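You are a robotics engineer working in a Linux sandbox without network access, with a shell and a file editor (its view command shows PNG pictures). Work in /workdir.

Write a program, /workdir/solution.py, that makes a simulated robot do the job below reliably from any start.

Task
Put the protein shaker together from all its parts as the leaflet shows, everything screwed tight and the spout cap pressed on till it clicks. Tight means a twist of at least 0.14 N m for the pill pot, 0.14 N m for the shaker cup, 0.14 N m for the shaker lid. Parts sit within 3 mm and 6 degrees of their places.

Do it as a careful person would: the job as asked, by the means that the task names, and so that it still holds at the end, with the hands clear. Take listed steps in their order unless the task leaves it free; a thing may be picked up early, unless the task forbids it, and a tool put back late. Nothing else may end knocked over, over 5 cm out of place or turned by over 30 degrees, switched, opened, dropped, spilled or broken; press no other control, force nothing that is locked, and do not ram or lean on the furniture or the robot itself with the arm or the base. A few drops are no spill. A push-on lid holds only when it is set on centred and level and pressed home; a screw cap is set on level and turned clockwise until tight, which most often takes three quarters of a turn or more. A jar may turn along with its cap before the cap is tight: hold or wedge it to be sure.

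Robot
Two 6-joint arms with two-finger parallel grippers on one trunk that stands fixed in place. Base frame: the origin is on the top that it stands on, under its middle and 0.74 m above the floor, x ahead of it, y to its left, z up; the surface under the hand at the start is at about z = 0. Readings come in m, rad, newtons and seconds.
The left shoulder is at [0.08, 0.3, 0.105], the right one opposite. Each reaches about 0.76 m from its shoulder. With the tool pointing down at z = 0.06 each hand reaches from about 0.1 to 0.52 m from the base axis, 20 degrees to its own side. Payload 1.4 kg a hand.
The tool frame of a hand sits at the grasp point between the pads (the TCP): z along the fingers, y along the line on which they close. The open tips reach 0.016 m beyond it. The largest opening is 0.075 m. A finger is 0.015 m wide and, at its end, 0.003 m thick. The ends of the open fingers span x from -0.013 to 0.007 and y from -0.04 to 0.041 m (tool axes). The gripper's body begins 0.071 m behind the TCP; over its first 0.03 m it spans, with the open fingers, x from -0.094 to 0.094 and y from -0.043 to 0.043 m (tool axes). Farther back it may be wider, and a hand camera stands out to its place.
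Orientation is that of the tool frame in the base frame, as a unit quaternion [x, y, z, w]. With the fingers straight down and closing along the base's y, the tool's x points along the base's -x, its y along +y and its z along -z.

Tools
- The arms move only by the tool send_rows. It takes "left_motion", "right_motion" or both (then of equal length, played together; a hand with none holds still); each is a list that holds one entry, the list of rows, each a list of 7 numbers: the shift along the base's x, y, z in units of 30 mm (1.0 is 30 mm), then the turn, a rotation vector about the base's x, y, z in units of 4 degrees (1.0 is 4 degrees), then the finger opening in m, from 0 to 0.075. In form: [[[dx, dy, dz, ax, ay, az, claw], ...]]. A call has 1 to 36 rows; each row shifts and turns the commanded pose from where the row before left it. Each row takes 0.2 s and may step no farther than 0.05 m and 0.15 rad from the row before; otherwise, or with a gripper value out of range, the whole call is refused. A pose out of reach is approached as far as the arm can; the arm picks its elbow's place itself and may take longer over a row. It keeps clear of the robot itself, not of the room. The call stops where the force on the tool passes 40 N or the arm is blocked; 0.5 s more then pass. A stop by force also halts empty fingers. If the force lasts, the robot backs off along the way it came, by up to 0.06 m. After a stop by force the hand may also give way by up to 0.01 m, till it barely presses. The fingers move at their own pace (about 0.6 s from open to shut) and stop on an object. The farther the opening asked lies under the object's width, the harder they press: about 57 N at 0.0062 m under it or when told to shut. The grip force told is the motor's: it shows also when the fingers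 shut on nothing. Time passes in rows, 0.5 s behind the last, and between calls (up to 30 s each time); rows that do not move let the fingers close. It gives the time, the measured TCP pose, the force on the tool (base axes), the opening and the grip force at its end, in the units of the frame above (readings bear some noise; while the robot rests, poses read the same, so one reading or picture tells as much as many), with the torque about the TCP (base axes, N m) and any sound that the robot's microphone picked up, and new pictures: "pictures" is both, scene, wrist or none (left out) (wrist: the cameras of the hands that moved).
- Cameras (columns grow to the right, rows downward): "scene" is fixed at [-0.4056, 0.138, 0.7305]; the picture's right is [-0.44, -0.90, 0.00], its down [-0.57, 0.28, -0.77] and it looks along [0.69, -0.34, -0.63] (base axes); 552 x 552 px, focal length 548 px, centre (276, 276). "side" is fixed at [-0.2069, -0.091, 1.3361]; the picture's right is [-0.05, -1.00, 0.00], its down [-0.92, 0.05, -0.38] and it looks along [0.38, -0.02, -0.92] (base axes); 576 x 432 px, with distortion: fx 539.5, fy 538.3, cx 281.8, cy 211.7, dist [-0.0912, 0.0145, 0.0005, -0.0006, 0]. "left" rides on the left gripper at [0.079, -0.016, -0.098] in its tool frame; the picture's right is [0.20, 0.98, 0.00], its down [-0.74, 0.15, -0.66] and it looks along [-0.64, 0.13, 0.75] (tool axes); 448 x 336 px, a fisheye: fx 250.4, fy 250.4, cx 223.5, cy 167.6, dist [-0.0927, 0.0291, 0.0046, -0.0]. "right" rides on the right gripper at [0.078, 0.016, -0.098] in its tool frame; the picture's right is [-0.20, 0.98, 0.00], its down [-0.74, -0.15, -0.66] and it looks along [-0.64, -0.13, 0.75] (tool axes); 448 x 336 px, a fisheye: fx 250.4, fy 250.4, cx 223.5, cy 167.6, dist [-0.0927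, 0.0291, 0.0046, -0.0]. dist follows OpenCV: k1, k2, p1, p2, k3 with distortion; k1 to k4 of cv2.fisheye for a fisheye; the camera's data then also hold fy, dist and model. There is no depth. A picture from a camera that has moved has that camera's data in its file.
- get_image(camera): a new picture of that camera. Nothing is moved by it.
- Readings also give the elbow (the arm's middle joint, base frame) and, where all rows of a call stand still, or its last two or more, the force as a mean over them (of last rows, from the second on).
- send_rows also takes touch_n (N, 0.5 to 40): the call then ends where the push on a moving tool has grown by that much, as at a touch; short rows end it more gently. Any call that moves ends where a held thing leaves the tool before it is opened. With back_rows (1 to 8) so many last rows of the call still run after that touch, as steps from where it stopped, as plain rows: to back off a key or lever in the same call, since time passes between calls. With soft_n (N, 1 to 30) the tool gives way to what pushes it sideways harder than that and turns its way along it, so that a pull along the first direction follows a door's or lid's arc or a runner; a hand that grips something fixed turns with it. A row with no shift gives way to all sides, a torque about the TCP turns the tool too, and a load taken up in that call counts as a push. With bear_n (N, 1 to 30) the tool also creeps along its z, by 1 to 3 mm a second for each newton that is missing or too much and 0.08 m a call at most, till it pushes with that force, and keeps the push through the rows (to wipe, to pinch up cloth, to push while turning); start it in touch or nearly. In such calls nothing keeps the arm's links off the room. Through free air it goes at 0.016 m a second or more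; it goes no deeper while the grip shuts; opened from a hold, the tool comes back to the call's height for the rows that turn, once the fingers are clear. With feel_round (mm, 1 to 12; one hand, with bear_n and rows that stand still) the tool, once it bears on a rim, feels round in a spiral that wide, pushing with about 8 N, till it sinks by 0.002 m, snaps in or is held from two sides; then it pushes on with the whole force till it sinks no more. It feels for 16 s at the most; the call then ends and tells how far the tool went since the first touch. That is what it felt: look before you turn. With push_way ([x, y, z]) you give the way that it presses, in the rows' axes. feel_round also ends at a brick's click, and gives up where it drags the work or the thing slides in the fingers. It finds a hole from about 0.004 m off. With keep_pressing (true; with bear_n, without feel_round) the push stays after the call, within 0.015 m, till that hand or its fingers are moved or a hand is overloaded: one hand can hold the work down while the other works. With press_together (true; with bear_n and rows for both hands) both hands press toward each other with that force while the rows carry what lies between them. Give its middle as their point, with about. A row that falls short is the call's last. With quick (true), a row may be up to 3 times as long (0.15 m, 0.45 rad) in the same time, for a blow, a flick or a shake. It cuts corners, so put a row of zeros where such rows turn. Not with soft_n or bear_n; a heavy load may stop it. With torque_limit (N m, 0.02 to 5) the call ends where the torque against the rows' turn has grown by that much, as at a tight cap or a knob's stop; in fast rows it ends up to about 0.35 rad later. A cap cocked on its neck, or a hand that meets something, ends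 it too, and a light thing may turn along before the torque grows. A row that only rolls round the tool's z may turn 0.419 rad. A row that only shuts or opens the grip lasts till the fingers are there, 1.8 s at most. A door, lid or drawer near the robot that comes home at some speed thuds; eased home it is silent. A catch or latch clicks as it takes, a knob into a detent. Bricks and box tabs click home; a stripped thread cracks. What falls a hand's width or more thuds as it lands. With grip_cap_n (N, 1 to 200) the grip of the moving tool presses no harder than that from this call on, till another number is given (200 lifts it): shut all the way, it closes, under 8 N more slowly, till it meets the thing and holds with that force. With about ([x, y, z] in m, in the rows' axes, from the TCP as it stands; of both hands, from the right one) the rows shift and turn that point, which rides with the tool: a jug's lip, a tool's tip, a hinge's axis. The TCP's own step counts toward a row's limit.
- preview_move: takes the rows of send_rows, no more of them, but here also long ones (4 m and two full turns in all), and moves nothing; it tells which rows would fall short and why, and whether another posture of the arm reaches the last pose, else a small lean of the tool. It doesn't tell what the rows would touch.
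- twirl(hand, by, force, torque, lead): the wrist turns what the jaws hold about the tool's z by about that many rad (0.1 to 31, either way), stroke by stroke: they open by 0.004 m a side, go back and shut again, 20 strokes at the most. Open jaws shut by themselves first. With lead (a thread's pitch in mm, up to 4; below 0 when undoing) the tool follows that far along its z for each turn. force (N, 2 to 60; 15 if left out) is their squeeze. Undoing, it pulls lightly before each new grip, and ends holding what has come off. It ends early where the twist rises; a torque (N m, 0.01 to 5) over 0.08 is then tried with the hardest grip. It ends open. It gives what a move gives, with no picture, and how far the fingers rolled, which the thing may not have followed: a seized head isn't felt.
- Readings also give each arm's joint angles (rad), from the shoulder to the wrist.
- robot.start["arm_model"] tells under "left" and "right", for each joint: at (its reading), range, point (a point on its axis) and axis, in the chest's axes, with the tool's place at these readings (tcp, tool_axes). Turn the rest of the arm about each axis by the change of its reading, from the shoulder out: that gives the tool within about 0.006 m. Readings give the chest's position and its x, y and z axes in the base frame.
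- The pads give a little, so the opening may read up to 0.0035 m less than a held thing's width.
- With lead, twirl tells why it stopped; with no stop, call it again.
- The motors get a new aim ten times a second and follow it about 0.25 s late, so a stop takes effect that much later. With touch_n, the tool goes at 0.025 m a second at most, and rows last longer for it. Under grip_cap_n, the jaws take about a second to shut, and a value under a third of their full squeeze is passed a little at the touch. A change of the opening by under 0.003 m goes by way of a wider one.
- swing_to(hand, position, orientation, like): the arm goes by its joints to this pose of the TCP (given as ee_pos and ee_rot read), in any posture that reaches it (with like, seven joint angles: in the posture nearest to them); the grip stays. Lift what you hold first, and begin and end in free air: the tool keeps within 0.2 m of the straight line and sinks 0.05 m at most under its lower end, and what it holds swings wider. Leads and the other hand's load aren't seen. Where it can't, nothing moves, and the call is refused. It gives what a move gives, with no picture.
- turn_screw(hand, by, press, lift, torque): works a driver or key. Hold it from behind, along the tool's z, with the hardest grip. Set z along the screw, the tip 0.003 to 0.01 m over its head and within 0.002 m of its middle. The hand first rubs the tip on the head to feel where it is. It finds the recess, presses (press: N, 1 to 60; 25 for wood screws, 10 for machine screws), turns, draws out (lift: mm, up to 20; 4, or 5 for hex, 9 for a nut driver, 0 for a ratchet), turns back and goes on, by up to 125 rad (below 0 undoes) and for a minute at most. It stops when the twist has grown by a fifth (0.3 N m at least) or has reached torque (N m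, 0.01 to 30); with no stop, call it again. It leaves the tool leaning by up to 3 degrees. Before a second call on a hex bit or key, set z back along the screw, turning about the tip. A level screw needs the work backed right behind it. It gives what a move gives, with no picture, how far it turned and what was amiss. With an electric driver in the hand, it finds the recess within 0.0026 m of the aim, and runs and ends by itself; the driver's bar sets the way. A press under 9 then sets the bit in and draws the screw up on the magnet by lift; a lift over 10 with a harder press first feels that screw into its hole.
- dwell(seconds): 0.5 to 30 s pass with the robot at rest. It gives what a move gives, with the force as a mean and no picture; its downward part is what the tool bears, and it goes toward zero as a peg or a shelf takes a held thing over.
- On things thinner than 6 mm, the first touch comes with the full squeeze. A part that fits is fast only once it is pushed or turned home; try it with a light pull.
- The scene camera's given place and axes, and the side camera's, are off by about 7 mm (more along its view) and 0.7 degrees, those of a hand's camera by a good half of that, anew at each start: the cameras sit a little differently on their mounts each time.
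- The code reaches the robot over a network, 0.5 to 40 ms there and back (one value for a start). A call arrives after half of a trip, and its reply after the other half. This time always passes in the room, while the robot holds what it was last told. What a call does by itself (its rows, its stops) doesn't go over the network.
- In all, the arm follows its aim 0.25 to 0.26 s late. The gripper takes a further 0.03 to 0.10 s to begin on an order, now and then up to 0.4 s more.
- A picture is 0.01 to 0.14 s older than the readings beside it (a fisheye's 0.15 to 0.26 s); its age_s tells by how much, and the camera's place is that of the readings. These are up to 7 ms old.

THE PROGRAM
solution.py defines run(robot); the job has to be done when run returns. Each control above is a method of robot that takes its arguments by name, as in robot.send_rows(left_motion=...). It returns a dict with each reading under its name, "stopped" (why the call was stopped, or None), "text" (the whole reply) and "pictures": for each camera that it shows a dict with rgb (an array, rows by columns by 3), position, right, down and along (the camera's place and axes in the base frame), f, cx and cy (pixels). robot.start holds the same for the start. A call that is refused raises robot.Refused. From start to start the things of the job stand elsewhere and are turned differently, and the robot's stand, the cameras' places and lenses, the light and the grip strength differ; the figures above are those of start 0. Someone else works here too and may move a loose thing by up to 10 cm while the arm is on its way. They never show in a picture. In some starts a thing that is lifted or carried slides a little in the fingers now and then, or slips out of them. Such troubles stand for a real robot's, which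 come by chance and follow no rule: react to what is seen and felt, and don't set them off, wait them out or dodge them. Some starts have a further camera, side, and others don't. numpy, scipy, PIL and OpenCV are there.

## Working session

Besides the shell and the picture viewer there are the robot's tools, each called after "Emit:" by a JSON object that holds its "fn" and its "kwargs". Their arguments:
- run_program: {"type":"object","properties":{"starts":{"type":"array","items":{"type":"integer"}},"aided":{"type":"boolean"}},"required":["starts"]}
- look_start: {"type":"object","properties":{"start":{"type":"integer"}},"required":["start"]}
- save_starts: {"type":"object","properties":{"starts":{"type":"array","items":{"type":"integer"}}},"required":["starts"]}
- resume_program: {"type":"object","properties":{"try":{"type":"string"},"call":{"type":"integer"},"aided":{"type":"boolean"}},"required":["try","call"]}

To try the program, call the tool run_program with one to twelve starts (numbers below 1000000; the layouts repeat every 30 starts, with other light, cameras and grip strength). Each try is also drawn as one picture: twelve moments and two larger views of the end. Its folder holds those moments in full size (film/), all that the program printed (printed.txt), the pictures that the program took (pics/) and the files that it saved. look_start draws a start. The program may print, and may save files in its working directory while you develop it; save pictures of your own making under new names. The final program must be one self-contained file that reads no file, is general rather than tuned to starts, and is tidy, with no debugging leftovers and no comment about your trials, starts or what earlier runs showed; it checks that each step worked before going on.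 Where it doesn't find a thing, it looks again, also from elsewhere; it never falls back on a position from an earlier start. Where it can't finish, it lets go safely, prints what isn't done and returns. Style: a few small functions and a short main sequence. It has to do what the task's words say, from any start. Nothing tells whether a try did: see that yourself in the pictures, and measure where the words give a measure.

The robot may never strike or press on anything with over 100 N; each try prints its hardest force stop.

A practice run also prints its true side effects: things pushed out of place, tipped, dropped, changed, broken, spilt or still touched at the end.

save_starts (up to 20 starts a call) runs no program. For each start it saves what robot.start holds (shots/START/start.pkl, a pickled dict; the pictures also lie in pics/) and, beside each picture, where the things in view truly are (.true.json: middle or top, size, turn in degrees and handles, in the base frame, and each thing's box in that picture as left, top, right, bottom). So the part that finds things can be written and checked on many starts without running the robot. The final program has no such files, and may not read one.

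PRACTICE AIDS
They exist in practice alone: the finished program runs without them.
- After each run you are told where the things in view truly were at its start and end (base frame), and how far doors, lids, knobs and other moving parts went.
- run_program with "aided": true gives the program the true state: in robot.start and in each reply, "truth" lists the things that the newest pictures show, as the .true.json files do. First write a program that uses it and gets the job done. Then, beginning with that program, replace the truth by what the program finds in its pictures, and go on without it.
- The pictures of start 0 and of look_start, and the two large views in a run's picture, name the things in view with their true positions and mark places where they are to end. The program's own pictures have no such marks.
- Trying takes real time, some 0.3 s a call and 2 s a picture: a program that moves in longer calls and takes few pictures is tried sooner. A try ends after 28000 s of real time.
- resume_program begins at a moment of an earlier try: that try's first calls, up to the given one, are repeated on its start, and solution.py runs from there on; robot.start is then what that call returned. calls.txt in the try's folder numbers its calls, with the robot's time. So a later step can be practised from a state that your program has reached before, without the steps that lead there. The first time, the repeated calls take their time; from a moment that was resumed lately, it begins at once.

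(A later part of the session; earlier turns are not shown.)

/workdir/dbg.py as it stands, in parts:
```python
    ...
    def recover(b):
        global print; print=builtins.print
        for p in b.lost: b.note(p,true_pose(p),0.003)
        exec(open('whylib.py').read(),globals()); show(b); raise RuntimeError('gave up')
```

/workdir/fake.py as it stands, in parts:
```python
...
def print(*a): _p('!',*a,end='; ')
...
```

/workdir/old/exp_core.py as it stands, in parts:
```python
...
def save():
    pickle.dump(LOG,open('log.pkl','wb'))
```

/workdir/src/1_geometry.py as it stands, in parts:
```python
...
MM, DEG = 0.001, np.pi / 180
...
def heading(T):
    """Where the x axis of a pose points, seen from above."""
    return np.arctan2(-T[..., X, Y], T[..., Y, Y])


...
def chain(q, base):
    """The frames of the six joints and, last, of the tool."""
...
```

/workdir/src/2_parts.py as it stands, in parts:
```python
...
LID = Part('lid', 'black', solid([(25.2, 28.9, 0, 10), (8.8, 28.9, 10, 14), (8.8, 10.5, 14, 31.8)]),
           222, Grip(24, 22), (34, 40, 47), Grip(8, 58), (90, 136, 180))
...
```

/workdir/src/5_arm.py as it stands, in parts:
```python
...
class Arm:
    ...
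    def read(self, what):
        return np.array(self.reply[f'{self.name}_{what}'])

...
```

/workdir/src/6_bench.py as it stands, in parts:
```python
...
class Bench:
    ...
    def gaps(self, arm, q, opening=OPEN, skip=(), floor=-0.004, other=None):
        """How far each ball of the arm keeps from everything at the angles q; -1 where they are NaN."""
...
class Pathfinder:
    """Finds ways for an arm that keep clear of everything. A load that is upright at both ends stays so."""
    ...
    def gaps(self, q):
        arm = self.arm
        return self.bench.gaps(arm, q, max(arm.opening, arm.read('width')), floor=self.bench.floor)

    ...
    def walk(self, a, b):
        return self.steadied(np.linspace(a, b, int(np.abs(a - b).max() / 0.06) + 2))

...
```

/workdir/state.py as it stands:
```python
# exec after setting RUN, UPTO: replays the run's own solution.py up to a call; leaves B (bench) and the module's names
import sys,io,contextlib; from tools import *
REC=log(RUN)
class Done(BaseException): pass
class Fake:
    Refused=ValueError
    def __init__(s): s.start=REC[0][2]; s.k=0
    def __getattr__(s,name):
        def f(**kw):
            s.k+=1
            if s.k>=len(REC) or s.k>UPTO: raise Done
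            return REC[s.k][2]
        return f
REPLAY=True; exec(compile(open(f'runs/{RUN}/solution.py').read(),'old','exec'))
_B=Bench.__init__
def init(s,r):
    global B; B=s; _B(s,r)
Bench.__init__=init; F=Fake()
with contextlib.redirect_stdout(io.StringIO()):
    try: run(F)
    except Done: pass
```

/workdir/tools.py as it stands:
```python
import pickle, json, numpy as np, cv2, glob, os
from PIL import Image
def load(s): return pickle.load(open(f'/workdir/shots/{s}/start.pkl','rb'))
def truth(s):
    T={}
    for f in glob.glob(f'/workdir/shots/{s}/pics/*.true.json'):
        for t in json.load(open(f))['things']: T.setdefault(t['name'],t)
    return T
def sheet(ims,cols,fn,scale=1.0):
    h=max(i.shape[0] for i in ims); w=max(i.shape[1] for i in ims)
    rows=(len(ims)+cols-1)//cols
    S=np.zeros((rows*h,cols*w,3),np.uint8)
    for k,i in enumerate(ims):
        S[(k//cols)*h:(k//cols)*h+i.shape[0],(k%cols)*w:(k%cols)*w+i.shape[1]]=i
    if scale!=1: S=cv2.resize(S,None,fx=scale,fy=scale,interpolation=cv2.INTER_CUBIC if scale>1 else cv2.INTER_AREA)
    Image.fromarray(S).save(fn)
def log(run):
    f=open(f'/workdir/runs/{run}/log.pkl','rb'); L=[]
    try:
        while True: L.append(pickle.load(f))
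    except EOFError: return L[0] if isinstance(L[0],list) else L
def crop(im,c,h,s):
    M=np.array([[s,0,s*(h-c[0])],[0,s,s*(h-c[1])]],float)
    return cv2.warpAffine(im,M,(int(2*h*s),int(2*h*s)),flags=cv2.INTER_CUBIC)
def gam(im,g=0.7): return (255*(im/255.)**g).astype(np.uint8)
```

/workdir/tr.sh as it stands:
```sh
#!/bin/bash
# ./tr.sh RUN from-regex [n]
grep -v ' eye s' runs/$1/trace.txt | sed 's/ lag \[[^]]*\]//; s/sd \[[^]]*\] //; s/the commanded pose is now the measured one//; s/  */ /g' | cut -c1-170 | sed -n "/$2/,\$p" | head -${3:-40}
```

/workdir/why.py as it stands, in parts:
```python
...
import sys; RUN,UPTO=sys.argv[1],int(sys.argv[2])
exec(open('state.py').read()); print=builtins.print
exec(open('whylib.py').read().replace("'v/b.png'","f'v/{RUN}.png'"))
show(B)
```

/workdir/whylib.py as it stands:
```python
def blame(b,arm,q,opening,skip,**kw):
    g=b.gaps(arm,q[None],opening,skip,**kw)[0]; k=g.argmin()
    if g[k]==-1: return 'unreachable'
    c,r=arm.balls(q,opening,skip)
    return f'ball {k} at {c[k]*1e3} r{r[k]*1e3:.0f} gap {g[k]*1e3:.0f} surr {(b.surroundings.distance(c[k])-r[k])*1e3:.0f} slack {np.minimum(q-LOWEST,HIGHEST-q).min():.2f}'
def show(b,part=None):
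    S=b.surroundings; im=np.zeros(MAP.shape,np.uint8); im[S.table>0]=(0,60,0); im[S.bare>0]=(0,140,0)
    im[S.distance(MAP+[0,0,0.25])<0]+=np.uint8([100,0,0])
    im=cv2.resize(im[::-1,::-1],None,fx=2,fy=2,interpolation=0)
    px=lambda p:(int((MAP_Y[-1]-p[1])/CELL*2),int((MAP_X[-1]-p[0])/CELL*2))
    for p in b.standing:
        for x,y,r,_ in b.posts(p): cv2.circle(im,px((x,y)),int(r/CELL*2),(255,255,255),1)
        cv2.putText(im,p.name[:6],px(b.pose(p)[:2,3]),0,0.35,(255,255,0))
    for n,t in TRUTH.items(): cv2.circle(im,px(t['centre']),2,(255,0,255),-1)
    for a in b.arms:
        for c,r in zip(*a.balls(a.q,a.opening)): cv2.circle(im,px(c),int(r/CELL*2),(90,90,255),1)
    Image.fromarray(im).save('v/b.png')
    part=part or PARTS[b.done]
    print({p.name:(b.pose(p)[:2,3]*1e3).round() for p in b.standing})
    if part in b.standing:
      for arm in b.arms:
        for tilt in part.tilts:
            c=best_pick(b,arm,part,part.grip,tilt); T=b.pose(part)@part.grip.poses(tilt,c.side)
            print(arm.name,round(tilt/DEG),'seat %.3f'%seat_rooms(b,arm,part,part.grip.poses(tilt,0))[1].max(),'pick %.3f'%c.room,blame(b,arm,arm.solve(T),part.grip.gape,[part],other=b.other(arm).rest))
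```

View /workdir/v/037_start28.png

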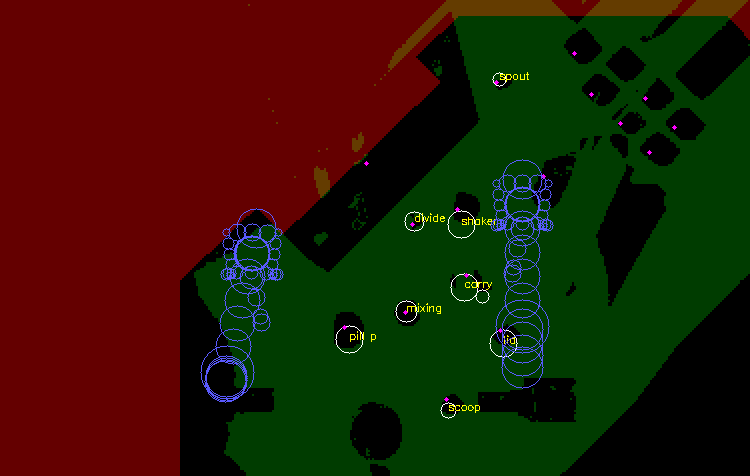

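```bash
cd /workdir && ls runs/037_start28 runs/037_start28/pics; python3 -c "
from tools import *
r=log('037_start28')[0][2]
print(r['pictures'].keys())
for t in r['truth']: print(t['name'],np.round(t['centre'],3),t['size'])
im=[r['pictures'][k]['rgb'] for k in r['pictures']]
H=max(i.shape[0] for i in im)
Image.fromarray(np.hstack([np.pad(i,((0,H-i.shape[0]),(0,0),(0,0))) for i in im[:2]])).save('v/a.png')
"
```

```text
runs/037_start28:
film
film.png
log.pkl
pics
printed.txt
solution.py
trace.txt

runs/037_start28/pics:
000_left.json
000_left.png
000_right.json
000_right.png
000_scene.json
000_scene.png
000_side.json
000_side.png
dict_keys(['scene', 'right', 'left', 'side'])
powder pot [ 0.43  -0.169  0.025] [0.058, 0.058, 0.049]
powder scoop [ 0.05  -0.146  0.022] [0.036, 0.036, 0.043]
pill divider [ 0.399 -0.078  0.012] [0.039, 0.034, 0.024]
carry loop [ 0.297 -0.187  0.004] [0.085, 0.059, 0.008]
mixing grid [ 0.223 -0.064  0.01 ] [0.044, 0.043, 0.02]
pill pot [0.193 0.057 0.019] [0.058, 0.058, 0.038]
shaker cup [ 0.496 -0.34   0.081] [0.058, 0.058, 0.162]
shaker lid [ 0.188 -0.255  0.016] [0.058, 0.058, 0.032]
spout cap [ 0.683 -0.247  0.01 ] [0.03, 0.03, 0.02]
green day pod [ 0.602 -0.494  0.014] [0.032, 0.05, 0.028]
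red day pod [ 0.544 -0.552  0.014] [0.032, 0.05, 0.028]
blue day pod [ 0.66  -0.436  0.014] [0.032, 0.05, 0.028]
leaflet [0.522 0.013 0.133] [0.42, 0.193, 0.265]
purple day pod [ 0.651 -0.544  0.014] [0.032, 0.05, 0.028]
orange day pod [ 0.742 -0.403  0.014] [0.032, 0.05, 0.028]
yellow day pod [ 0.593 -0.602  0.014] [0.032, 0.05, 0.028]
```

View /workdir/v/a.png

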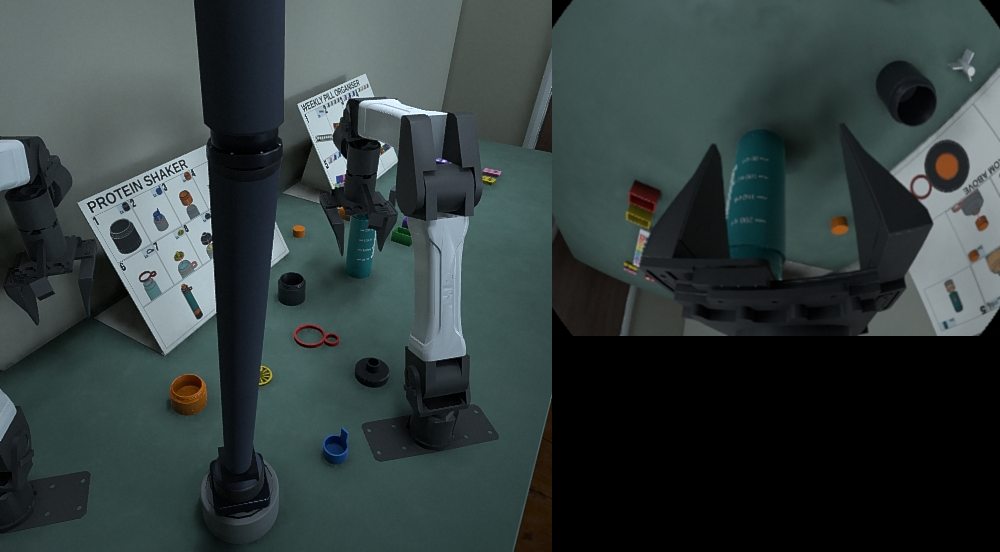

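```bash
cd /workdir && cat > dead.py <<'EOF'
# python3 dead.py RUN UPTO : replays to a call, catches the first NoWay after it, tells what blocks
import sys,pickle; RUN,UPTO=sys.argv[1],int(sys.argv[2])
src=open('state.py').read().replace("with contextlib","""
_r=Pathfinder.route
def route(s):
    global PF
    try: return _r(s)
    except NoWay:
        if F.k>=UPTO: PF=s; raise Done
        raise
Pathfinder.route=route
with contextlib""").replace("s.k>UPTO","s.k>UPTO+3")
exec(src); print=builtins.print
exec(open('whylib.py').read().replace("'v/b.png'","f'v/{RUN}.png'"))
a=PF.arm; print(a.name,a.load and a.load.name,'level',PF.level,'floor',B.floor,'lost',[p.name for p in B.lost],'shunned',len(a.shunned))
for q in PF.ends:
    T=chain(q,a.base)[-1]; print(np.round(q,2).tolist(),T[:3,3]*1e3,'head %.0f tilt %.0f'%(heading(T)/DEG,np.degrees(np.arccos(-T[2,2]))),blame(B,a,q,max(a.opening,a.read('width')),(),floor=B.floor))
q=PF.walk(*PF.ends); g=PF.gaps(q); print((g.min(1)*1e3).round(),g.argmin(1))
try: show(B,LID)
except Exception as e: pass
EOF
(OMP_NUM_THREADS=1 python3 dead.py 037_start27 101 > /tmp/a.txt & OMP_NUM_THREADS=1 python3 dead.py 037_start16 65 > /tmp/b.txt; wait) 2>&1 | tail -30; head -7 /tmp/a.txt /tmp/b.txt; python3 -c "
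from PIL import Image; import numpy as np
Image.fromarray(np.hstack([np.array(Image.open(f'v/037_start{k}.png'))[:,100:650] for k in (27,16)])).save('v/a.png')"
```

```text
==> /tmp/a.txt <==
right scoop level True floor 0.02 lost [] shunned 0
[1.17, 0.75, 0.9, 1.4, 0.09, 0.84] [204.3 111.   99.3] head 19 tilt 8 ball 42 at [216.8 114.9  58.1] r18 gap 41 surr 64 slack 0.13
[0.85, -0.03, 1.88, 1.17, -0.02, -0.15] [ 217.2 -115.2  120.6] head 57 tilt 8 ball 42 at [ 224.7 -104.5   79.3] r18 gap 12 surr 154 slack 0.37
[-1000.    47.    42.    39.    38.    40.    44.    49.    50.    51.    53.    46.    36.    27.    21.    18.    15.    12.] [ 0 21 21 21 21 21 21 21 42 42 42 42 42 42 42 42 42 42]
{'spout cap': array([215.,   0.]), 'lid': array([ 434., -258.]), 'cup': array([ 433., -140.]), 'pill pot': array([ 171., -175.]), 'carry loop': array([ 216., -284.]), 'mixing grid': array([ 305., -150.]), 'divider': array([256., 173.]), 'shaker': array([ 225., -105.])}
left 34 seat 0.021 pick -1.000 unreachable
left 40 seat 0.046 pick -1.000 unreachable

==> /tmp/b.txt <==
left shaker level True floor 0.02 lost [] shunned 0
[-0.43, 0.77, 0.97, 1.0, -0.31, -0.62] [557.  108.7  86.2] head 15 tilt 30 ball 0 at [144.4 268.9 163.8] r42 gap -0 surr -0 slack 0.53
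[-1.19, 0.62, 1.21, 0.79, 0.07, 0.09] [ 258.7 -170.9   84.2] head -75 tilt 30 ball 0 at [100.5 238.8 170.5] r42 gap 29 surr 29 slack 0.74
[ -0.  -3. -28. -32. -44. -32.  -3.  20.  22.  23.  25.  27.  28.  29.] [ 0 17 30 42 42 38 38  0  0  0  0  0  0  0]
{'spout cap': array([358., 124.]), 'carry loop': array([340., -97.]), 'lid': array([ 458., -168.]), 'pill pot': array([384.,  48.]), 'cup': array([490.,  10.]), 'divider': array([200.,  33.]), 'mixing grid': array([107.,  74.]), 'scoop': array([ 155., -139.])}
```

View /workdir/v/a.png

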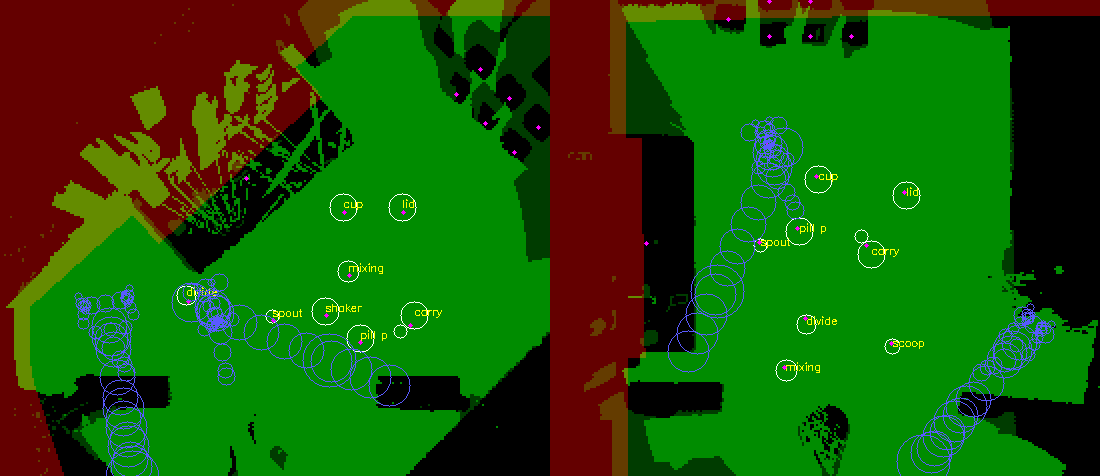

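```bash
cd /workdir && ./tr.sh 037_start18 'put_on carry' 24; echo; ./tr.sh 037_start19 'put_on divider' 26; echo; ./tr.sh 037_start22 'survey' 22;  ./tr.sh 037_start22 'put_on cup' 60
```

```text
#532 == put_on carry loop t 811
#532 relocate carry loop right -0.015 0.017
#534 TEXT right hand out of reach, approached as far as the arm can: row 12 (row 12: the arm would meet the robot's body; short by 0.017 m and 0.07 rad)
#534 PRINT Trouble: the right arm cannot reach.
#549 relocate carry loop right -0.015 0.017
#550 TEXT right hand out of reach, approached as far as the arm can: row 30 (row 30: the arm would meet the robot's body; short by 0.028 m and 0.087 rad)
#550 PRINT Trouble: the right arm cannot reach.
#565 relocate carry loop right -0.015 0.017
#566 TEXT right hand out of reach, approached as far as the arm can: row 24 (row 24: the arm would meet the robot's body; short by 0.006 m and 0.052 rad)
#566 PRINT Trouble: the right arm cannot reach.
#568 TEXT right hand out of reach, approached as far as the arm can: row 5 (row 5: joint 4 at its end (1 is at the shoulder); short by 0.004 m and 0.0 rad)
#581 relocate carry loop right -0.015 0.017
#583 TEXT right hand out of reach, approached as far as the arm can: row 1 (row 1: the arm would meet the robot's body; short by 0.012 m and 0.035 rad)
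#583 PRINT Trouble: the right arm cannot reach.
#585 TEXT right hand out of reach, approached as far as the arm can: row 4 (row 4: joint 4 at its end (1 is at the shoulder); short by 0.004 m and 0.0 rad)
#598 relocate carry loop right -0.015 0.017
#599 TEXT right hand out of reach, approached as far as the arm can: row 22 (row 22: the arm would meet the robot's body; short by 0.011 m and 0.105 rad)
#599 PRINT Trouble: the right arm cannot reach.
#614 relocate carry loop right -0.015 0.017
#615 TEXT right hand out of reach, approached as far as the arm can: row 30 (row 30: the arm would meet the robot's body; short by 0.018 m and 0.105 rad)
#615 PRINT Trouble: the right arm cannot reach.
#618 PRINT Not done: put on the carry loop, put on the mixing grid, put on the lid, tighten the lid, put on the spout cap.

#298 == put_on divider t 510
#298 relocate divider right 0.008 0.017
#302 look right divider None score 0.27 colour 0.13
#302 PRINT Trouble: the divider is not where it was.
#327 relocate divider right 0.010 0.017
#330 look right divider None score 0.23 colour 0.10
#330 PRINT Trouble: the divider is not where it was.
#356 relocate divider right 0.010 0.017
#358 look right divider None score 0.25 colour 0.06
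#358 PRINT Trouble: the divider is not where it was.
#383 relocate divider right 0.009 0.017
#385 look right divider None score 0.26 colour 0.14
#385 PRINT Trouble: the divider is not where it was.
#410 relocate divider right 0.010 0.017
#412 look right divider None score 0.24 colour 0.15
#412 PRINT Trouble: the divider is not where it was.
#438 relocate divider right 0.010 0.017
#440 look right divider None score 0.27 colour 0.11
#440 PRINT Trouble: the divider is not where it was.
#441 PRINT Not done: put on the divider, put on the cup, tighten the cup, put on the carry loop, put on the mixing grid, put on the lid, tighten the lid, put on the spout

#0 == survey t 0
#34 == choose_site t 92
#34 relocate shaker right -0.985 0.263
#37 look right shaker None score 0.05 colour 0.08
#37 PRINT Trouble: the shaker is not where it was.
#51 relocate shaker right -0.985 0.262
#53 look right shaker [-0. 0.1 -0. ] score 0.33 colour 0.99
#68 relocate shaker right 0.278 0.227
#68 relocate shaker left 0.278 0.227
#68 == put_on scoop t 206
#68 relocate scoop right -0.991 0.017
#70 look right scoop [0.2 0.1 0.1] score 0.59 colour 1.00
#87 look right scoop [0.1 0.1 0.1] score 0.48 colour 1.00
#97 watch [-60. 42.] 0.280 worth 2.6 room 0.050 clear 0.040
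#102 r [-1.6 0.9 61.2] F [-0.1 0.7 -0.5] Tz 0.010 w 0.0107 true [-2. 1. 60.] tilt 1 0 yaw -150.0 -49.0
#106 r [-1.1 -0.2 55.4] F [-1.3 -0.5 1. ] Tz 0.030 w 0.0107 true [-1. 0. 53.] tilt 1 0 yaw -150.0 -49.0
#109 r [ 0.3 0.3 49.1] F [0.3 0.3 0.5] Tz 0.060 w 0.0107 true [ 0. 0. 47.] tilt 1 0 yaw -150.0 -49.0
#121 r [ 1.1 0.4 41.3] F [-0.2 0. 0.1] Tz -0.030 w 0.0107 true [ 2. 1. 39.] tilt 1 0 yaw -150.0 -49.0
#127 r lowered [0. 0. 1.] F [3.2 1.8 5.3] Tz -0.010 w 0.0107 true [1. 0. 0.] tilt 1 0 yaw -150.0 -49.0
#131 l seated [0.3 0.1 3.2] F [-0.3 0. 0.9] Tz -0.020 w 0.0749 true [1. 0. 0.] tilt 0 0 yaw -150.0 -49.0
#131 == put_on pill pot t 302
#131 relocate divider right 0.006 0.011
#350 == put_on cup t 655
#353 look right cup [-0.2 -0.1 -0.1] score 0.42 colour 0.99
#364 watch [-75. 42.] 0.230 worth 3.4 room 0.026 clear 0.108
#368 r [ 4.5 -7.7 25.3] F [-0.2 -0.3 -0.5] Tz -0.040 w 0.0567 true [-3. 1. 25.5] tilt 1 0 yaw -135.0 -128.0
#368 watch [-30. 55.] 0.230 worth 2.7 room 0.028 clear 0.114
#377 r [ 1.1 0.7 18.9] F [-1.6 -1.1 -3.5] Tz 0.010 w 0.0567 true [-3. 3. 18.5] tilt 1 0 yaw -135.0 -128.0
#382 r [-0.8 0.1 11.1] F [2. 1.5 0.9] Tz 0.010 w 0.0567 true [-4. 2. 11.5] tilt 1 0 yaw -135.0 -128.0
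#393 r [ 4. -0.5 9.8] F [-1.6 0.2 9.1] Tz -0.050 w 0.0567 true [-5. 1. 9.5] tilt 1 1 yaw -135.0 -128.0
#402 r [-1.1 -0.4 25.1] F [-2.4 -0.8 -3.4] Tz -0.030 w 0.0567 true [-5. 1. 24.5] tilt 1 0 yaw -135.0 -128.0
#402 watch [-75. 42.] 0.230 worth 2.8 room 0.025 clear 0.105
#408 r [ 2.7 -7.4 16.3] F [-1. 0.3 -1.6] Tz 0.010 w 0.0567 true [-4. 2. 17.5] tilt 1 0 yaw -135.0 -128.0
#411 r [ 2. -8.1 9.9] F [2.2 2.1 1.4] Tz 0.020 w 0.0567 true [-4. 1. 11.5] tilt 1 0 yaw -135.0 -128.0
#425 r [ 4. -6.5 7.7] F [-0.3 0.1 9.6] Tz 0.020 w 0.0567 true [-4. 1. 9.5] tilt 1 0 yaw -135.0 -127.0
#433 r [ 0.9 -8.1 25.7] F [-0.7 -0.2 -2.9] Tz 0.000 w 0.0567 true [-5. 1. 25.5] tilt 0 0 yaw -135.0 -127.0
#433 watch [-30. 55.] 0.230 worth 2.7 room 0.031 clear 0.114
#442 r [-2.1 1.4 16.8] F [1.1 1. 0.1] Tz -0.040 w 0.0567 true [-3. 3. 16.5] tilt 1 0 yaw -135.0 -127.0
#449 r [ 0.4 0. 11.8] F [0.4 1.1 0.5] Tz -0.010 w 0.0567 true [-3. 3. 11.5] tilt 1 0 yaw -136.0 -127.0
#463 r [ 2.6 -0.5 9.8] F [ 0.3 -0.6 8.1] Tz -0.030 w 0.0567 true [-4. 2. 9.5] tilt 1 0 yaw -135.0 -127.0
#464 PRINT Trouble: the cup does not go on.
#468 TEXT right hand out of reach, approached as far as the arm can: row 25 (row 25: the arm would meet the other arm; short by 0.021 m and 0.052 rad) / the left forearm 
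#468 PRINT Trouble: the right arm cannot reach.
#469 TEXT the left forearm leant on something, up to 4 N
#470 TEXT right hand out of reach, approached as far as the arm can: row 1 (row 1: the arm would meet the other arm; short by 0.009 m and 0.0 rad) / the left forearm lean
#471 TEXT the left forearm leant on something, up to 4 N
#471 PRINT Trouble: no free way for the right arm.
#472 TEXT the left forearm leant on something, up to 4 N
#473 TEXT right hand out of reach, approached as far as the arm can: row 1 (row 1: the arm would meet the other arm; short by 0.01 m and 0.0 rad) / the left forearm leant
#474 TEXT the left forearm leant on something, up to 4 N
#474 PRINT Trouble: no free way for the right arm.
#475 TEXT the left forearm leant on something, up to 4 N
#476 TEXT right hand out of reach, approached as far as the arm can: row 1 (row 1: the arm would meet the other arm; short by 0.01 m and 0.0 rad) / the left forearm leant
#477 TEXT the left forearm leant on something, up to 4 N
#477 PRINT Trouble: no free way for the right arm.
#478 TEXT the left forearm leant on something, up to 4 N
#479 TEXT right hand out of reach, approached as far as the arm can: row 1 (row 1: the arm would meet the other arm; short by 0.01 m and 0.0 rad) / the left forearm leant
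#480 TEXT the left forearm leant on something, up to 4 N
#480 PRINT Trouble: no free way for the right arm.
#481 TEXT the left forearm leant on something, up to 4 N
#482 TEXT the left forearm leant on something, up to 4 N
#485 SLID [1.7 2.3 6.4] [-3. -3.6 2.1] lean 0.4 score 0.55
#487 SLID [-3.1 -0.5 -6. ] [ 3.1 0.4 -1.6] lean 1.3 score 0.64
#492 PRINT Not done: put on the cup, tighten the cup, put on the carry loop, put on the mixing grid, put on the lid, tighten the lid, put on the spout cap.
```

```bash
cd /workdir && ./tr.sh 037_start23 'survey' 16; ./tr.sh 037_start23 'put_on divider' 60
```

```text
#0 == survey t 0
#34 == choose_site t 96
#34 relocate shaker left 0.339 0.328
#34 relocate shaker right 0.339 0.327
#34 == put_on scoop t 96
#34 relocate scoop left -0.992 0.017
#37 look left scoop [ 0.1 -0.2 0.1] score 0.45 colour 1.00
#53 look left scoop [ 0.2 0.3 -0.1] score 0.26 colour 1.00
#60 PRINT Trouble: the fingers missed the scoop.
#75 watch [ 75. -25.] 0.230 worth 3.4 room 0.036 clear 0.423
#77 watch [30. 50.] 0.190 worth 3.8 room 0.023 clear 0.322
#79 watch [-15. 50.] 0.190 worth 3.6 room 0.023 clear 0.439
#82 on shaker [0. 0. 0.] [-12.3 -4.5 -12.7] lean 2
#82 on shaker [0. 0. 0.] [ -3.9 -14. 54.5] lean 2
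#95 watch [150. 35.] 0.190 worth 3.0 room 0.036 clear 0.303
#97 watch [120. 35.] 0.230 worth 1.9 room 0.034 clear 0.303
#364 == put_on divider t 692
#367 look left divider [-0. -0. -0.] score 0.57 colour 0.85
#377 watch [60. 55.] 0.230 worth 3.0 room 0.038 clear 0.021
#386 l [ 4.2 -2.4 40.9] F [1. 0. 0.5] Tz 0.010 w 0.0106 true [ 3.5 -2.5 42. ] tilt 0 0 yaw -135.0 63.0
#391 l [-0.5 0.5 32.7] F [ 1.4 -2. 1.3] Tz -0.010 w 0.0106 true [-0.5 0.5 33. ] tilt 1 0 yaw -135.0 63.0
#399 l [ 0.3 -0.1 26.8] F [ 2. -1.6 0.2] Tz -0.010 w 0.0106 true [-0.5 0.5 29. ] tilt 0 0 yaw -135.0 63.0
#410 l [-0.9 0. 23.8] F [-1.8 0.6 -1.2] Tz 0.000 w 0.0106 true [-1.5 -0.5 23. ] tilt 0 0 yaw -135.0 63.0
#415 l [ 2.8 -1.9 41.8] F [ 0.8 -0.7 1.3] Tz 0.010 w 0.0106 true [ 2.5 -1.5 42. ] tilt 0 0 yaw -135.0 63.0
#423 l [ 0.5 0.6 27.3] F [ 2.6 -1.4 1.3] Tz -0.010 w 0.0106 true [-0.5 1.5 31. ] tilt 1 0 yaw -135.0 63.0
#426 l [ 0.6 0.3 27.3] F [ 2.5 -0.1 0.9] Tz -0.030 w 0.0106 true [-0.5 0.5 31. ] tilt 0 0 yaw -135.0 63.0
#440 l [-1.8 -0.1 25.2] F [-1.9 1.8 3.6] Tz 0.000 w 0.0106 true [-2.5 -0.5 24. ] tilt 1 0 yaw -135.0 63.0
#449 l [ 1.5 -0.9 40.6] F [ 2.6 -1.3 0.8] Tz 0.010 w 0.0106 true [ 1.5 -0.5 41. ] tilt 1 0 yaw -135.0 63.0
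#457 l [ 1.5 0.2 27.7] F [ 1.3 -0.6 -0.1] Tz 0.000 w 0.0106 true [ 0.5 0.5 32. ] tilt 1 0 yaw -135.0 63.0
#465 l [ 2. -0.2 27.2] F [-0.8 0.9 -2.3] Tz 0.020 w 0.0106 true [ 0.5 0.5 31. ] tilt 0 0 yaw -135.0 63.0
#473 l [ 1.1 -0.8 27.2] F [-1.7 0.3 -1.3] Tz 0.030 w 0.0106 true [-0.5 -0.5 31. ] tilt 0 0 yaw -135.0 63.0
#478 l [-0.9 0.3 29.4] F [-1.9 0.4 -1.4] Tz -0.040 w 0.0106 true [-1.5 0.5 32. ] tilt 0 0 yaw -135.0 63.0
#490 l [-1.4 0.6 25.5] F [-2.2 1.8 0.1] Tz -0.020 w 0.0106 true [-1.6 0.5 25. ] tilt 1 0 yaw -134.0 63.0
#491 PRINT Trouble: the divider does not go on.
#494 PRINT Trouble: no free way for the left arm.
#497 PRINT Trouble: no free way for the left arm.
#499 TEXT left hand out of reach, approached as far as the arm can: row 3 (row 3: joint 4 at its end (1 is at the shoulder); short by 0.008 m and 0.0 rad)
#500 PRINT Trouble: no free way for the left arm.
#502 TEXT left hand out of reach, approached as far as the arm can: row 1 (row 1: joint 4 at its end (1 is at the shoulder); short by 0.009 m and 0.0 rad)
#503 PRINT Trouble: no free way for the left arm.
#505 TEXT left hand out of reach, approached as far as the arm can: row 1 (row 1: joint 4 at its end (1 is at the shoulder); short by 0.009 m and 0.0 rad)
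#506 PRINT Trouble: no free way for the left arm.
#508 TEXT left hand out of reach, approached as far as the arm can: row 1 (row 1: joint 4 at its end (1 is at the shoulder); short by 0.009 m and 0.0 rad)
#510 PRINT Not done: put on the divider, put on the cup, tighten the cup, put on the carry loop, put on the mixing grid, put on the lid, tighten the lid, put on the spout
```

```bash
cd /workdir && cat replay.py; sed -n '/put_on cup/,/does not go/p' runs/037_start22/trace.txt | cut -c1-150 | head -30;  sed -n '/put_on divider/,/does not go/p' runs/037_start23/trace.txt | cut -c1-150 | head -34; cat src/3_vision.py
```

```text
# python3 replay.py RUN [first_call last_call]: re-runs solution.py on the recorded replies, draws the fits
import sys; from tools import *
RUN=sys.argv[1]; REC=log(RUN); LO_,HI_=(int(sys.argv[2]),int(sys.argv[3])) if len(sys.argv)>3 else (0,-1)
class Done(BaseException): pass
class Fake:
    Refused=ValueError
    def __init__(s): s.start=REC[0][2]; s.k=0
    def __getattr__(s,name):
        def f(**kw):
            s.k+=1
            if s.k>=len(REC) or (HI_>0 and s.k>HI_): raise Done
            if REC[s.k][0]!=name or set(kw)!=set(REC[s.k][1]): print('DIVERGED at',s.k,name,set(kw),set(REC[s.k][1])); raise Done
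            return REC[s.k][2]
        return f
REPLAY=True
src=sys.argv[4] if len(sys.argv)>4 else 'solution.py'
exec(compile(open(src).read(),src,'exec'))
IMS=[]; _fit=fit; F=Fake()
def fit(view,shape,pose,spread,others=(),*a,**kw):
    s=_fit(view,shape,pose,spread,others,*a,**kw)
    if LO_<=F.k<=HI_ and s.doubt is not None:
        P0,_=outline(view,shape,pose,others); P,_=outline(view,shape,s.pose,others)
        if len(P):
            uv=view.project(P); c=(uv.min(0)+uv.max(0))/2; h=max(np.ptp(uv,axis=0).max()/2+10,25); z=110/h
            im=gam(crop(np.clip(view.image,0,255).astype(np.uint8),c,h,z)).copy()[:219,:219]
            for u in (uv-c+h)*z: cv2.circle(im,(int(round(u[0])),int(round(u[1]))),1,(255,255,0),-1)
            cv2.putText(im,f'#{F.k} s{s.score:.2f} {(s.pose-pose)[:3,3]*1e3}',(2,14),0,0.38,(255,255,255),1); IMS.append(im)
    return s
try: run(F)
except Done: pass
if IMS: sheet(IMS[:24],6 if len(IMS)>4 else 4,'v/a.png')
#350 == put_on cup t 655
#353 look right cup [-0.2 -0.1 -0.1] score 0.42 colour 0.99
#364 watch [-75.  42.] 0.230 worth 3.4 room 0.026 clear 0.108
#368       l eye s 0.47 0.61 [ 4.9 -8.5 25.2]
#368 r sd [3.7 8.5 1.6] [ 4.5 -7.7 25.3] lag [ 0.3 -0.6  0.5] F [-0.2 -0.3 -0.5] Tz -0.040 w 0.0567 true [-3.   1.  25.5] tilt 1 0 yaw -135.0 -128.0
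#368 watch [-30.  55.] 0.230 worth 2.7 room 0.028 clear 0.114
#377       l eye s 0.42 0.46 [ 1.2  0.7 18.9]
#377 r sd [8.4 3.5 1.4] [ 1.1  0.7 18.9] lag [1.  0.5 0.7] F [-1.6 -1.1 -3.5] Tz 0.010 w 0.0567 true [-3.   3.  18.5] tilt 1 0 yaw -135.0 -128.0
#382       l eye s 0.44 0.44 [-0.9  0.1 11.1]
#382 r sd [8.2 3.5 1.4] [-0.8  0.1 11.1] lag [ 0.6 -0.1 -0. ] F [2.  1.5 0.9] Tz 0.010 w 0.0567 true [-4.   2.  11.5] tilt 1 0 yaw -135.0 -128.0
#393       l eye s 0.40 0.59 [ 4.3 -0.6  9.9]
#393 r sd [8.4 3.5 1.6] [ 4.  -0.5  9.8] lag [-1.3 -0.2  4.6] F [-1.6  0.2  9.1] Tz -0.050 w 0.0567 true [-5.   1.   9.5] tilt 1 1 yaw -135.0 -128.0
#402       l eye s 0.43 0.42 [-1.1 -0.4 25.1]
#402 r sd [8.4 3.5 1.6] [-1.1 -0.4 25.1] lag [-1.4  0.1 -0.6] F [-2.4 -0.8 -3.4] Tz -0.030 w 0.0567 true [-5.   1.  24.5] tilt 1 0 yaw -135.0 -128.0
#402 watch [-75.  42.] 0.230 worth 2.8 room 0.025 clear 0.105
#408       l eye s 0.47 0.67 [ 3.  -8.1 16.2]
#408 r sd [3.7 8.4 1.5] [ 2.7 -7.4 16.3] lag [-0.5  0.2  0.2] F [-1.   0.3 -1.6] Tz 0.010 w 0.0567 true [-4.   2.  17.5] tilt 1 0 yaw -135.0 -128.0
#411       l eye s 0.47 0.57 [ 2.3 -8.9  9.8]
#411 r sd [3.6 8.4 1.7] [ 2.  -8.1  9.9] lag [-0.7 -0.2 -0.5] F [2.2 2.1 1.4] Tz 0.020 w 0.0567 true [-4.   1.  11.5] tilt 1 0 yaw -135.0 -128.0
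#425       l eye s 0.52 0.61 [ 4.3 -7.3  7.6]
#425 r sd [3.7 8.3 1.9] [ 4.  -6.5  7.7] lag [-1.3  0.7  4.5] F [-0.3  0.1  9.6] Tz 0.020 w 0.0567 true [-4.   1.   9.5] tilt 1 0 yaw -135.0 -127.0
#433       l eye s 0.47 0.64 [ 1.2 -8.8 25.6]
#433 r sd [3.7 8.3 1.5] [ 0.9 -8.1 25.7] lag [-1.2 -0.2  0.5] F [-0.7 -0.2 -2.9] Tz 0.000 w 0.0567 true [-5.   1.  25.5] tilt 0 0 yaw -135.0 -127.0
#433 watch [-30.  55.] 0.230 worth 2.7 room 0.031 clear 0.114
#442       l eye s 0.43 0.51 [-2.3  1.5 16.8]
#442 r sd [8.4 3.6 1.3] [-2.1  1.4 16.8] lag [-0.5  0.8 -0.8] F [1.1 1.  0.1] Tz -0.040 w 0.0567 true [-3.   3.  16.5] tilt 1 0 yaw -135.0 -127.0
#449       l eye s 0.44 0.51 [ 0.5  0.  11.8]
#449 r sd [8.3 3.5 1.4] [ 0.4  0.  11.8] lag [ 0.4  0.2 -0.2] F [0.4 1.1 0.5] Tz -0.010 w 0.0567 true [-3.   3.  11.5] tilt 1 0 yaw -136.0 -127.0
#463       l eye s 0.36 0.55 [ 2.9 -0.6  9.9]
#463 r sd [8.5 3.6 1.6] [ 2.6 -0.5  9.8] lag [-2.3  0.8  4.3] F [ 0.3 -0.6  8.1] Tz -0.030 w 0.0567 true [-4.   2.   9.5] tilt 1 0 yaw -135.0 -127.0
#364 == put_on divider t 692
#367 look left divider [-0. -0. -0.] score 0.57 colour 0.85
#377 watch [60. 55.] 0.230 worth 3.0 room 0.038 clear 0.021
#386       l eye s 0.57 0.59 [ 4.  -2.3 41.7]
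#386       r eye s 0.42 0.31 [ 3.1 -3.5 40.5]
#386 l sd [0.6 0.3 1. ] [ 4.2 -2.4 40.9] lag [ 0.7 -0.9  0.6] F [1.  0.  0.5] Tz 0.010 w 0.0106 true [ 3.5 -2.5 42. ] tilt 0 0 yaw -135.0 63.0
#391       l eye s 0.55 0.57 [-0.   0.4 32. ]
#391       r eye s 0.40 0.36 [-0.7  0.5 32.5]
#391 l sd [0.5 0.3 0.9] [-0.5  0.5 32.7] lag [ 0.1  0.2 -0.3] F [ 1.4 -2.   1.3] Tz -0.010 w 0.0106 true [-0.5  0.5 33. ] tilt 1 0 yaw -135.0 63.0
#399       l eye s 0.55 0.56 [ 0.2 -0.  28.4]
#399       r eye s 0.37 0.31 [ 2.4  3.6 25.8]
#399 l sd [0.5 0.3 0.9] [ 0.3 -0.1 26.8] lag [-0.2 -0.3  0.6] F [ 2.  -1.6  0.2] Tz -0.010 w 0.0106 true [-0.5  0.5 29. ] tilt 0 0 yaw -135.0 63.0
#410       l eye s 0.52 0.51 [ 1.1 -0.5 20.2]
#410       r eye s 0.38 0.38 [-2.  -1.4 23.6]
#410 l sd [0.5 0.3 0.8] [-0.9  0.  23.8] lag [-0.1 -0.   1.6] F [-1.8  0.6 -1.2] Tz 0.000 w 0.0106 true [-1.5 -0.5 23. ] tilt 0 0 yaw -135.0 63.0
#415       l eye s 0.56 0.60 [ 2.8 -1.9 42.3]
#415       r eye s 0.38 0.38 [ 2.5 -1.9 41.4]
#415 l sd [0.5 0.3 1. ] [ 2.8 -1.9 41.8] lag [0.1 0.1 0.8] F [ 0.8 -0.7  1.3] Tz 0.010 w 0.0106 true [ 2.5 -1.5 42. ] tilt 0 0 yaw -135.0 63.0
#423       l eye s 0.55 0.58 [ 0.1  0.8 30.7]
#423       r eye s 0.39 0.29 [ 1.3  3.8 25.1]
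#423 l sd [0.5 0.3 0.9] [ 0.5  0.6 27.3] lag [-0.5 -0.1 -1. ] F [ 2.6 -1.4  1.3] Tz -0.010 w 0.0106 true [-0.5  1.5 31. ] tilt 1 0 yaw -135.0 63.0
#426       l eye s 0.56 0.57 [ 0.1  0.5 30.1]
#426       r eye s 0.37 0.29 [-0.2  1.  24.9]
#426 l sd [0.5 0.3 1. ] [ 0.6  0.3 27.3] lag [ 0.2 -0.3  0.7] F [ 2.5 -0.1  0.9] Tz -0.030 w 0.0106 true [-0.5  0.5 31. ] tilt 0 0 yaw -135.0 63.0
#440       l eye s 0.53 0.52 [-0.2 -0.6 22.3]
#440       r eye s 0.37 0.42 [-2.1 -0.4 25.1]
#440 l sd [0.5 0.3 0.9] [-1.8 -0.1 25.2] lag [-0.3  0.2  1.4] F [-1.9  1.8  3.6] Tz 0.000 w 0.0106 true [-2.5 -0.5 24. ] tilt 1 0 yaw -135.0 63.0
#449       l eye s 0.58 0.59 [ 2.  -1.1 40.4]
#449       r eye s 0.40 0.40 [ 1.2 -0.9 40.1]
#449 l sd [0.5 0.3 1. ] [ 1.5 -0.9 40.6] lag [-1.   0.6 -0.2] F [ 2.6 -1.3  0.8] Tz 0.010 w 0.0106 true [ 1.5 -0.5 41. ] tilt 1 0 yaw -135.0 63.0
#457       l eye s 0.55 0.58 [ 1.3  0.4 31. ]
#457       r eye s 0.39 0.25 [ 0.9  1.8 25.1]
#457 l sd [0.5 0.3 0.9] [ 1.5  0.2 27.7] lag [ 0.9  0.8 -0.2] F [ 1.3 -0.6 -0.1] Tz 0.000 w 0.0106 true [ 0.5  0.5 32. ] tilt 1 0 yaw -135.0 63.0
#465       l eye s 0.55 0.57 [ 2.3 -0.3 28.9]

# ---------------------------------------------------------------- fitting shapes to pictures

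Sighting = namedtuple('Sighting', 'pose score height ray doubt')
TABLE = -0.17 - 0.1j  # the table's green, as the logarithms of red and blue over green


def camera_pose(picture):
    u, _, vt = np.linalg.svd(np.array([picture['right'], picture['down'], picture['along']]).T)
    return frame(picture['position'], u @ vt)


def ramp(value, zero, one):
    return np.clip((value - zero) / (one - zero), 0, 1)


def colour_cast(chroma):
    """How far off the table's colour is in a picture: it is the greenest of the common colours."""
    edges = np.linspace(-0.205, 0.205, 42)
    counts = np.histogram2d((chroma - TABLE).real, (chroma - TABLE).imag, [edges, edges])[0]
    red, blue = grid(edges[1:] - 0.005, edges[1:] - 0.005).T
    k = np.argmax((cv2.GaussianBlur(counts, (0, 0), 1.5).ravel() - 10) * np.exp(-12 * red - 6 * blue))
    return red[k] + 1j * blue[k] if counts.sum() > 5000 else 0


def colour_maps(image):
    """For each colour, how much each pixel looks like it, from 0 to 1."""
    light = np.log(image + 4)
    chroma = light[..., 0] - light[..., 1] + 0.04 + 1j * (light[..., 2] - light[..., 1])
    chroma -= colour_cast(chroma[light[..., 1] > 3.7])
    strength = np.abs(chroma)

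    def hue(angle, within):
        return ramp(np.abs(np.angle(chroma * np.exp(-1j * angle * DEG))) / DEG, within + 8, within)

    maps = {name: hue(angle, within) * ramp(strength, least, least + 0.12) for name, angle, within, least in
            (('red', -5, 15, 0.2), ('orange', -48, 16, 0.25), ('yellow', -80, 12, 0.2), ('teal', 180, 14, 0.25),
             ('blue', 130, 28, 0.2))}
    maps['green'] = hue(-150, 25) * ramp(strength, 0.05, 0.1) * ramp(strength, 0.5, 0.4)
    shade = light.max(-1) - np.average(light[..., 1], weights=maps['green'] * ramp(light[..., 1], 3.5, 4.2) + 1e-3)
    grey = ramp(strength, 0.25, 0.15) * (1 - maps['green'])
    maps['black'] = np.maximum(grey * ramp(shade, 0.4, 0.1), ramp(shade, -0.5, -0.9) * ramp(strength, 0.5, 0.35))
    maps['white'] = grey * ramp(shade, -0.3, 0.2)
    maps['paper'] = grey * ramp(shade, 0.15, 0.45)
    maps['green'] *= ramp(shade, -1.1, -0.8)
    return {name: values.astype(np.float32) for name, values in maps.items()}


class View:
    """One picture with its lens and its camera's pose."""

    def __init__(self, picture, pose=None):
        self.pose = camera_pose(picture) if pose is None else pose
        self.f = np.array([picture['f'], picture.get('fy', picture['f'])])
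        self.centre = np.array([picture['cx'], picture['cy']], float)
        self.k, self.fisheye = np.array(picture.get('dist', np.zeros(5))), picture.get('model') == 'fisheye'
        self.image = cv2.GaussianBlur(picture['rgb'].astype(np.float32), (0, 0), 0.6)
        self.gx, self.gy = (cv2.Sobel(self.image, cv2.CV_32F, 1 - k, k, scale=1 / 8) for k in (0, 1))
        self.noise = float(np.median(norm(self.gx, axis=2))) + 0.3
        self.free, self.arm = np.pad(np.ones(np.subtract(self.image.shape[:2], 4), np.float32), 2), None
        if self.fisheye:
            rows, columns = np.indices(self.free.shape)
            self.free[np.hypot(columns - self.centre[0], rows - self.centre[1]) > 0.96 * self.f[0]] = 0

    @cached_property
    def colours(self):
        return colour_maps(self.image)

    @property
    def eye(self):
        return self.pose[:3, 3]

    def project(self, points):
        v, k = (points - self.eye) @ self.pose[:3, :3], self.k
        r = np.hypot(v[..., X], v[..., Y]) + 1e-12
        t = np.arctan2(r, v[..., Z]) if self.fisheye else r / np.maximum(v[..., Z], 1e-3)
        s = t**2 if self.fisheye else np.minimum(t**2, 1)
        bent = t * (1 + s * (k[0] + s * (k[1] + s * k[2] * self.fisheye)))
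        return v[..., :2] * (bent / r)[..., None] * self.f + self.centre

    def at(self, image, uv):
        where = np.asarray(uv, np.float32).reshape(len(uv), -1, 2)
        values = [cv2.remap(image, where[k:k + 30000], None, cv2.INTER_LINEAR) for k in range(0, len(uv), 30000)]
        return np.concatenate(values).reshape(uv.shape[:-1] + image.shape[2:])

    def normals(self, points, tangents):
        t = self.project(points + 1e-4 * tangents) - self.project(points)
        return t[..., ::-1] * [-1, 1] / (norm(t, axis=-1, keepdims=True) + 1e-12)

    def edge(self, uv, n):
        """How strong the picture's edge is across the normals n."""
        gx, gy = self.at(self.gx, uv), self.at(self.gy, uv)
        across = norm(gx * n[..., :1] + gy * n[..., 1:], axis=-1)
        return np.maximum(across - norm(gy * n[..., :1] - gx * n[..., 1:], axis=-1), 0)

    def support(self, points, normals, shifts):
        """How well the picture's edges bear out an outline, for each of many shifts of it."""
        some = slice(None, None, len(points) // 70 + 1)
        e = self.edge(self.project(points[some] + shifts[:, None]), normals[some])
        return (e / (e + 6 * self.noise)).mean(1)

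    def match(self, points, normals, reach):
        """Pixels along each normal to the best edge within reach, and that edge's weight."""
        s = np.arange(-reach - 0.5, reach + 0.6, 0.5)
        e = self.edge(self.project(points)[:, None] + s[:, None] * normals[:, None], normals[:, None])
        inner = e[:, 1:-1]
        worth = ((inner >= e[:, :-2]) & (inner > e[:, 2:])) * inner**2 / (inner**2 + (4 * self.noise)**2)
        i, k = np.arange(len(e)), np.argmax(worth * np.exp(-(s[1:-1] / reach)**2), 1)
        a, b, c = e[i, k], e[i, k + 1], e[i, k + 2]
        return s[k + 1] + np.clip(0.25 * (a - c) / (a - 2 * b + c - 1e-9), -0.25, 0.25), worth[i, k]


def unhidden(view, points, others):
    """Which points are in the picture and not behind other shapes."""
    shown = view.at(view.free, view.project(points)) > 0.5
    for other, where in others:
        shown &= ~other.hides(apply(inv(where), points), apply(inv(where), view.eye), -0.3 * MM)
    return shown


def outline(view, shape, pose, others=()):
    """The edges of a shape that neither itself nor other shapes hide: points, and their normals in the picture."""
    eye = apply(inv(pose), view.eye)
    points, tangents = shape.lines(eye, 3 * norm(eye) / view.f[0])
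    shown = ~shape.hides(points, eye, 0.3 * MM)
    points = apply(pose, points)
    shown &= unhidden(view, points, others)
    return points[shown], view.normals(points[shown], tangents[shown] @ pose[:3, :3].T)


def refine(view, edges, pose, pivot, leeway):
    """Moves a pose till the edges that belong to it lie on the picture's.

    Gives the pose, the share of the edges that were found, and the covariance of its twist about the pivot."""
    prior, moved = np.diag(np.array(leeway)**-2.0), np.zeros(6)
    for reach in (3, 3, 2, 2, 1.5, 1.5):
        points, normals = edges(pose)
        if len(points) < 12:
            return pose, 0.0, inv(prior)
        off, found = view.match(points, normals, reach)
        uv, middle = view.project(points), apply(pose, pivot)
        J = np.stack([((view.project(points + 1e-5 * e) - uv) * normals).sum(1) / 1e-5 for e in np.eye(3)], 1)
        J, step = np.c_[J, np.cross(points - middle, J)], np.zeros(6)
        for _ in range(3):
            weight = found / (1 + (3 * (off - J @ step) / reach)**2)
            doubt = inv(J.T @ (J * weight[:, None]) + prior)
            step = doubt @ (J.T @ (weight * off) - prior @ moved)
        pose, moved = nudge(step, middle) @ pose, moved + step
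    return pose, weight.mean(), doubt


def fit(view, shape, pose, spread, others=(), lean=0.05):
    """Finds a shape within about spread of a pose."""
    points, normals = outline(view, shape, pose, others)
    if len(points) < 12:
        return Sighting(pose, 0.0, 0.0, None, None)
    ray = points.mean(0) - view.eye
    axes = np.linalg.svd(ray[None])[2]
    across = np.linspace(-spread, spread, 2 * min(int(0.7 * spread * view.f[0] / norm(ray)) + 1, 18) + 1)
    shifts = grid(np.linspace(-spread, spread, 5), across, across) @ axes
    best = shifts[np.argmax(view.support(points, normals, shifts) * (1 - 0.05 * norm(shifts, axis=1) / spread))]
    height = apply(inv(pose), points)[:, Z].mean()
    pose, score, doubt = refine(view, lambda T: outline(view, shape, T, others), shift(*best) @ pose,
                                np.array([0, 0, height]), [spread] * 3 + [lean, lean, 0.3])
    shown = len(points) / max(len(outline(view, shape, pose)[0]), len(points))
    return Sighting(pose, score * min(1, 4 * shown), height, ray + best, doubt[:5, :5])


def find_mount(picture, tool, opening):
    """The pose of a hand's camera in the tool frame, set right by where it sees its own fingers."""
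    view = View(picture, inv(tool) @ camera_pose(picture))
    fingers = [(FINGER + [0, opening / 2, 0]) * [1, side, 1] for side in (-1, 1)]
    points, tangents = map(np.vstack, zip(*(line(a, b, MM) for f in fingers for a, b in zip(f, f[1:]))))
    shifts = grid(*[np.arange(-13, 14) * MM] * 3)
    start = shift(*shifts[np.argmax(view.support(points, view.normals(points, tangents), shifts))])
    pose, score, _ = refine(view, lambda T: (apply(T, points), view.normals(apply(T, points), tangents)), start,
                            np.zeros(3), [0.004] * 3 + [0.003] * 3)
    return inv(pose) @ view.pose, score
```

```bash
cd /workdir && (OMP_NUM_THREADS=1 python3 replay.py 037_start22 365 377 runs/037_start22/solution.py > /tmp/a.txt; cp v/a.png v/a22.png) & cd /workdir; sed "s#'v/a.png'#'v/b.png'#" replay.py > replay2.py; OMP_NUM_THREADS=1 python3 replay2.py 037_start19 302 302 runs/037_start19/solution.py > /tmp/b.txt; wait; ls runs/037_start22/pics | sed -n 1,400p | grep -c png
```

```text
120
```

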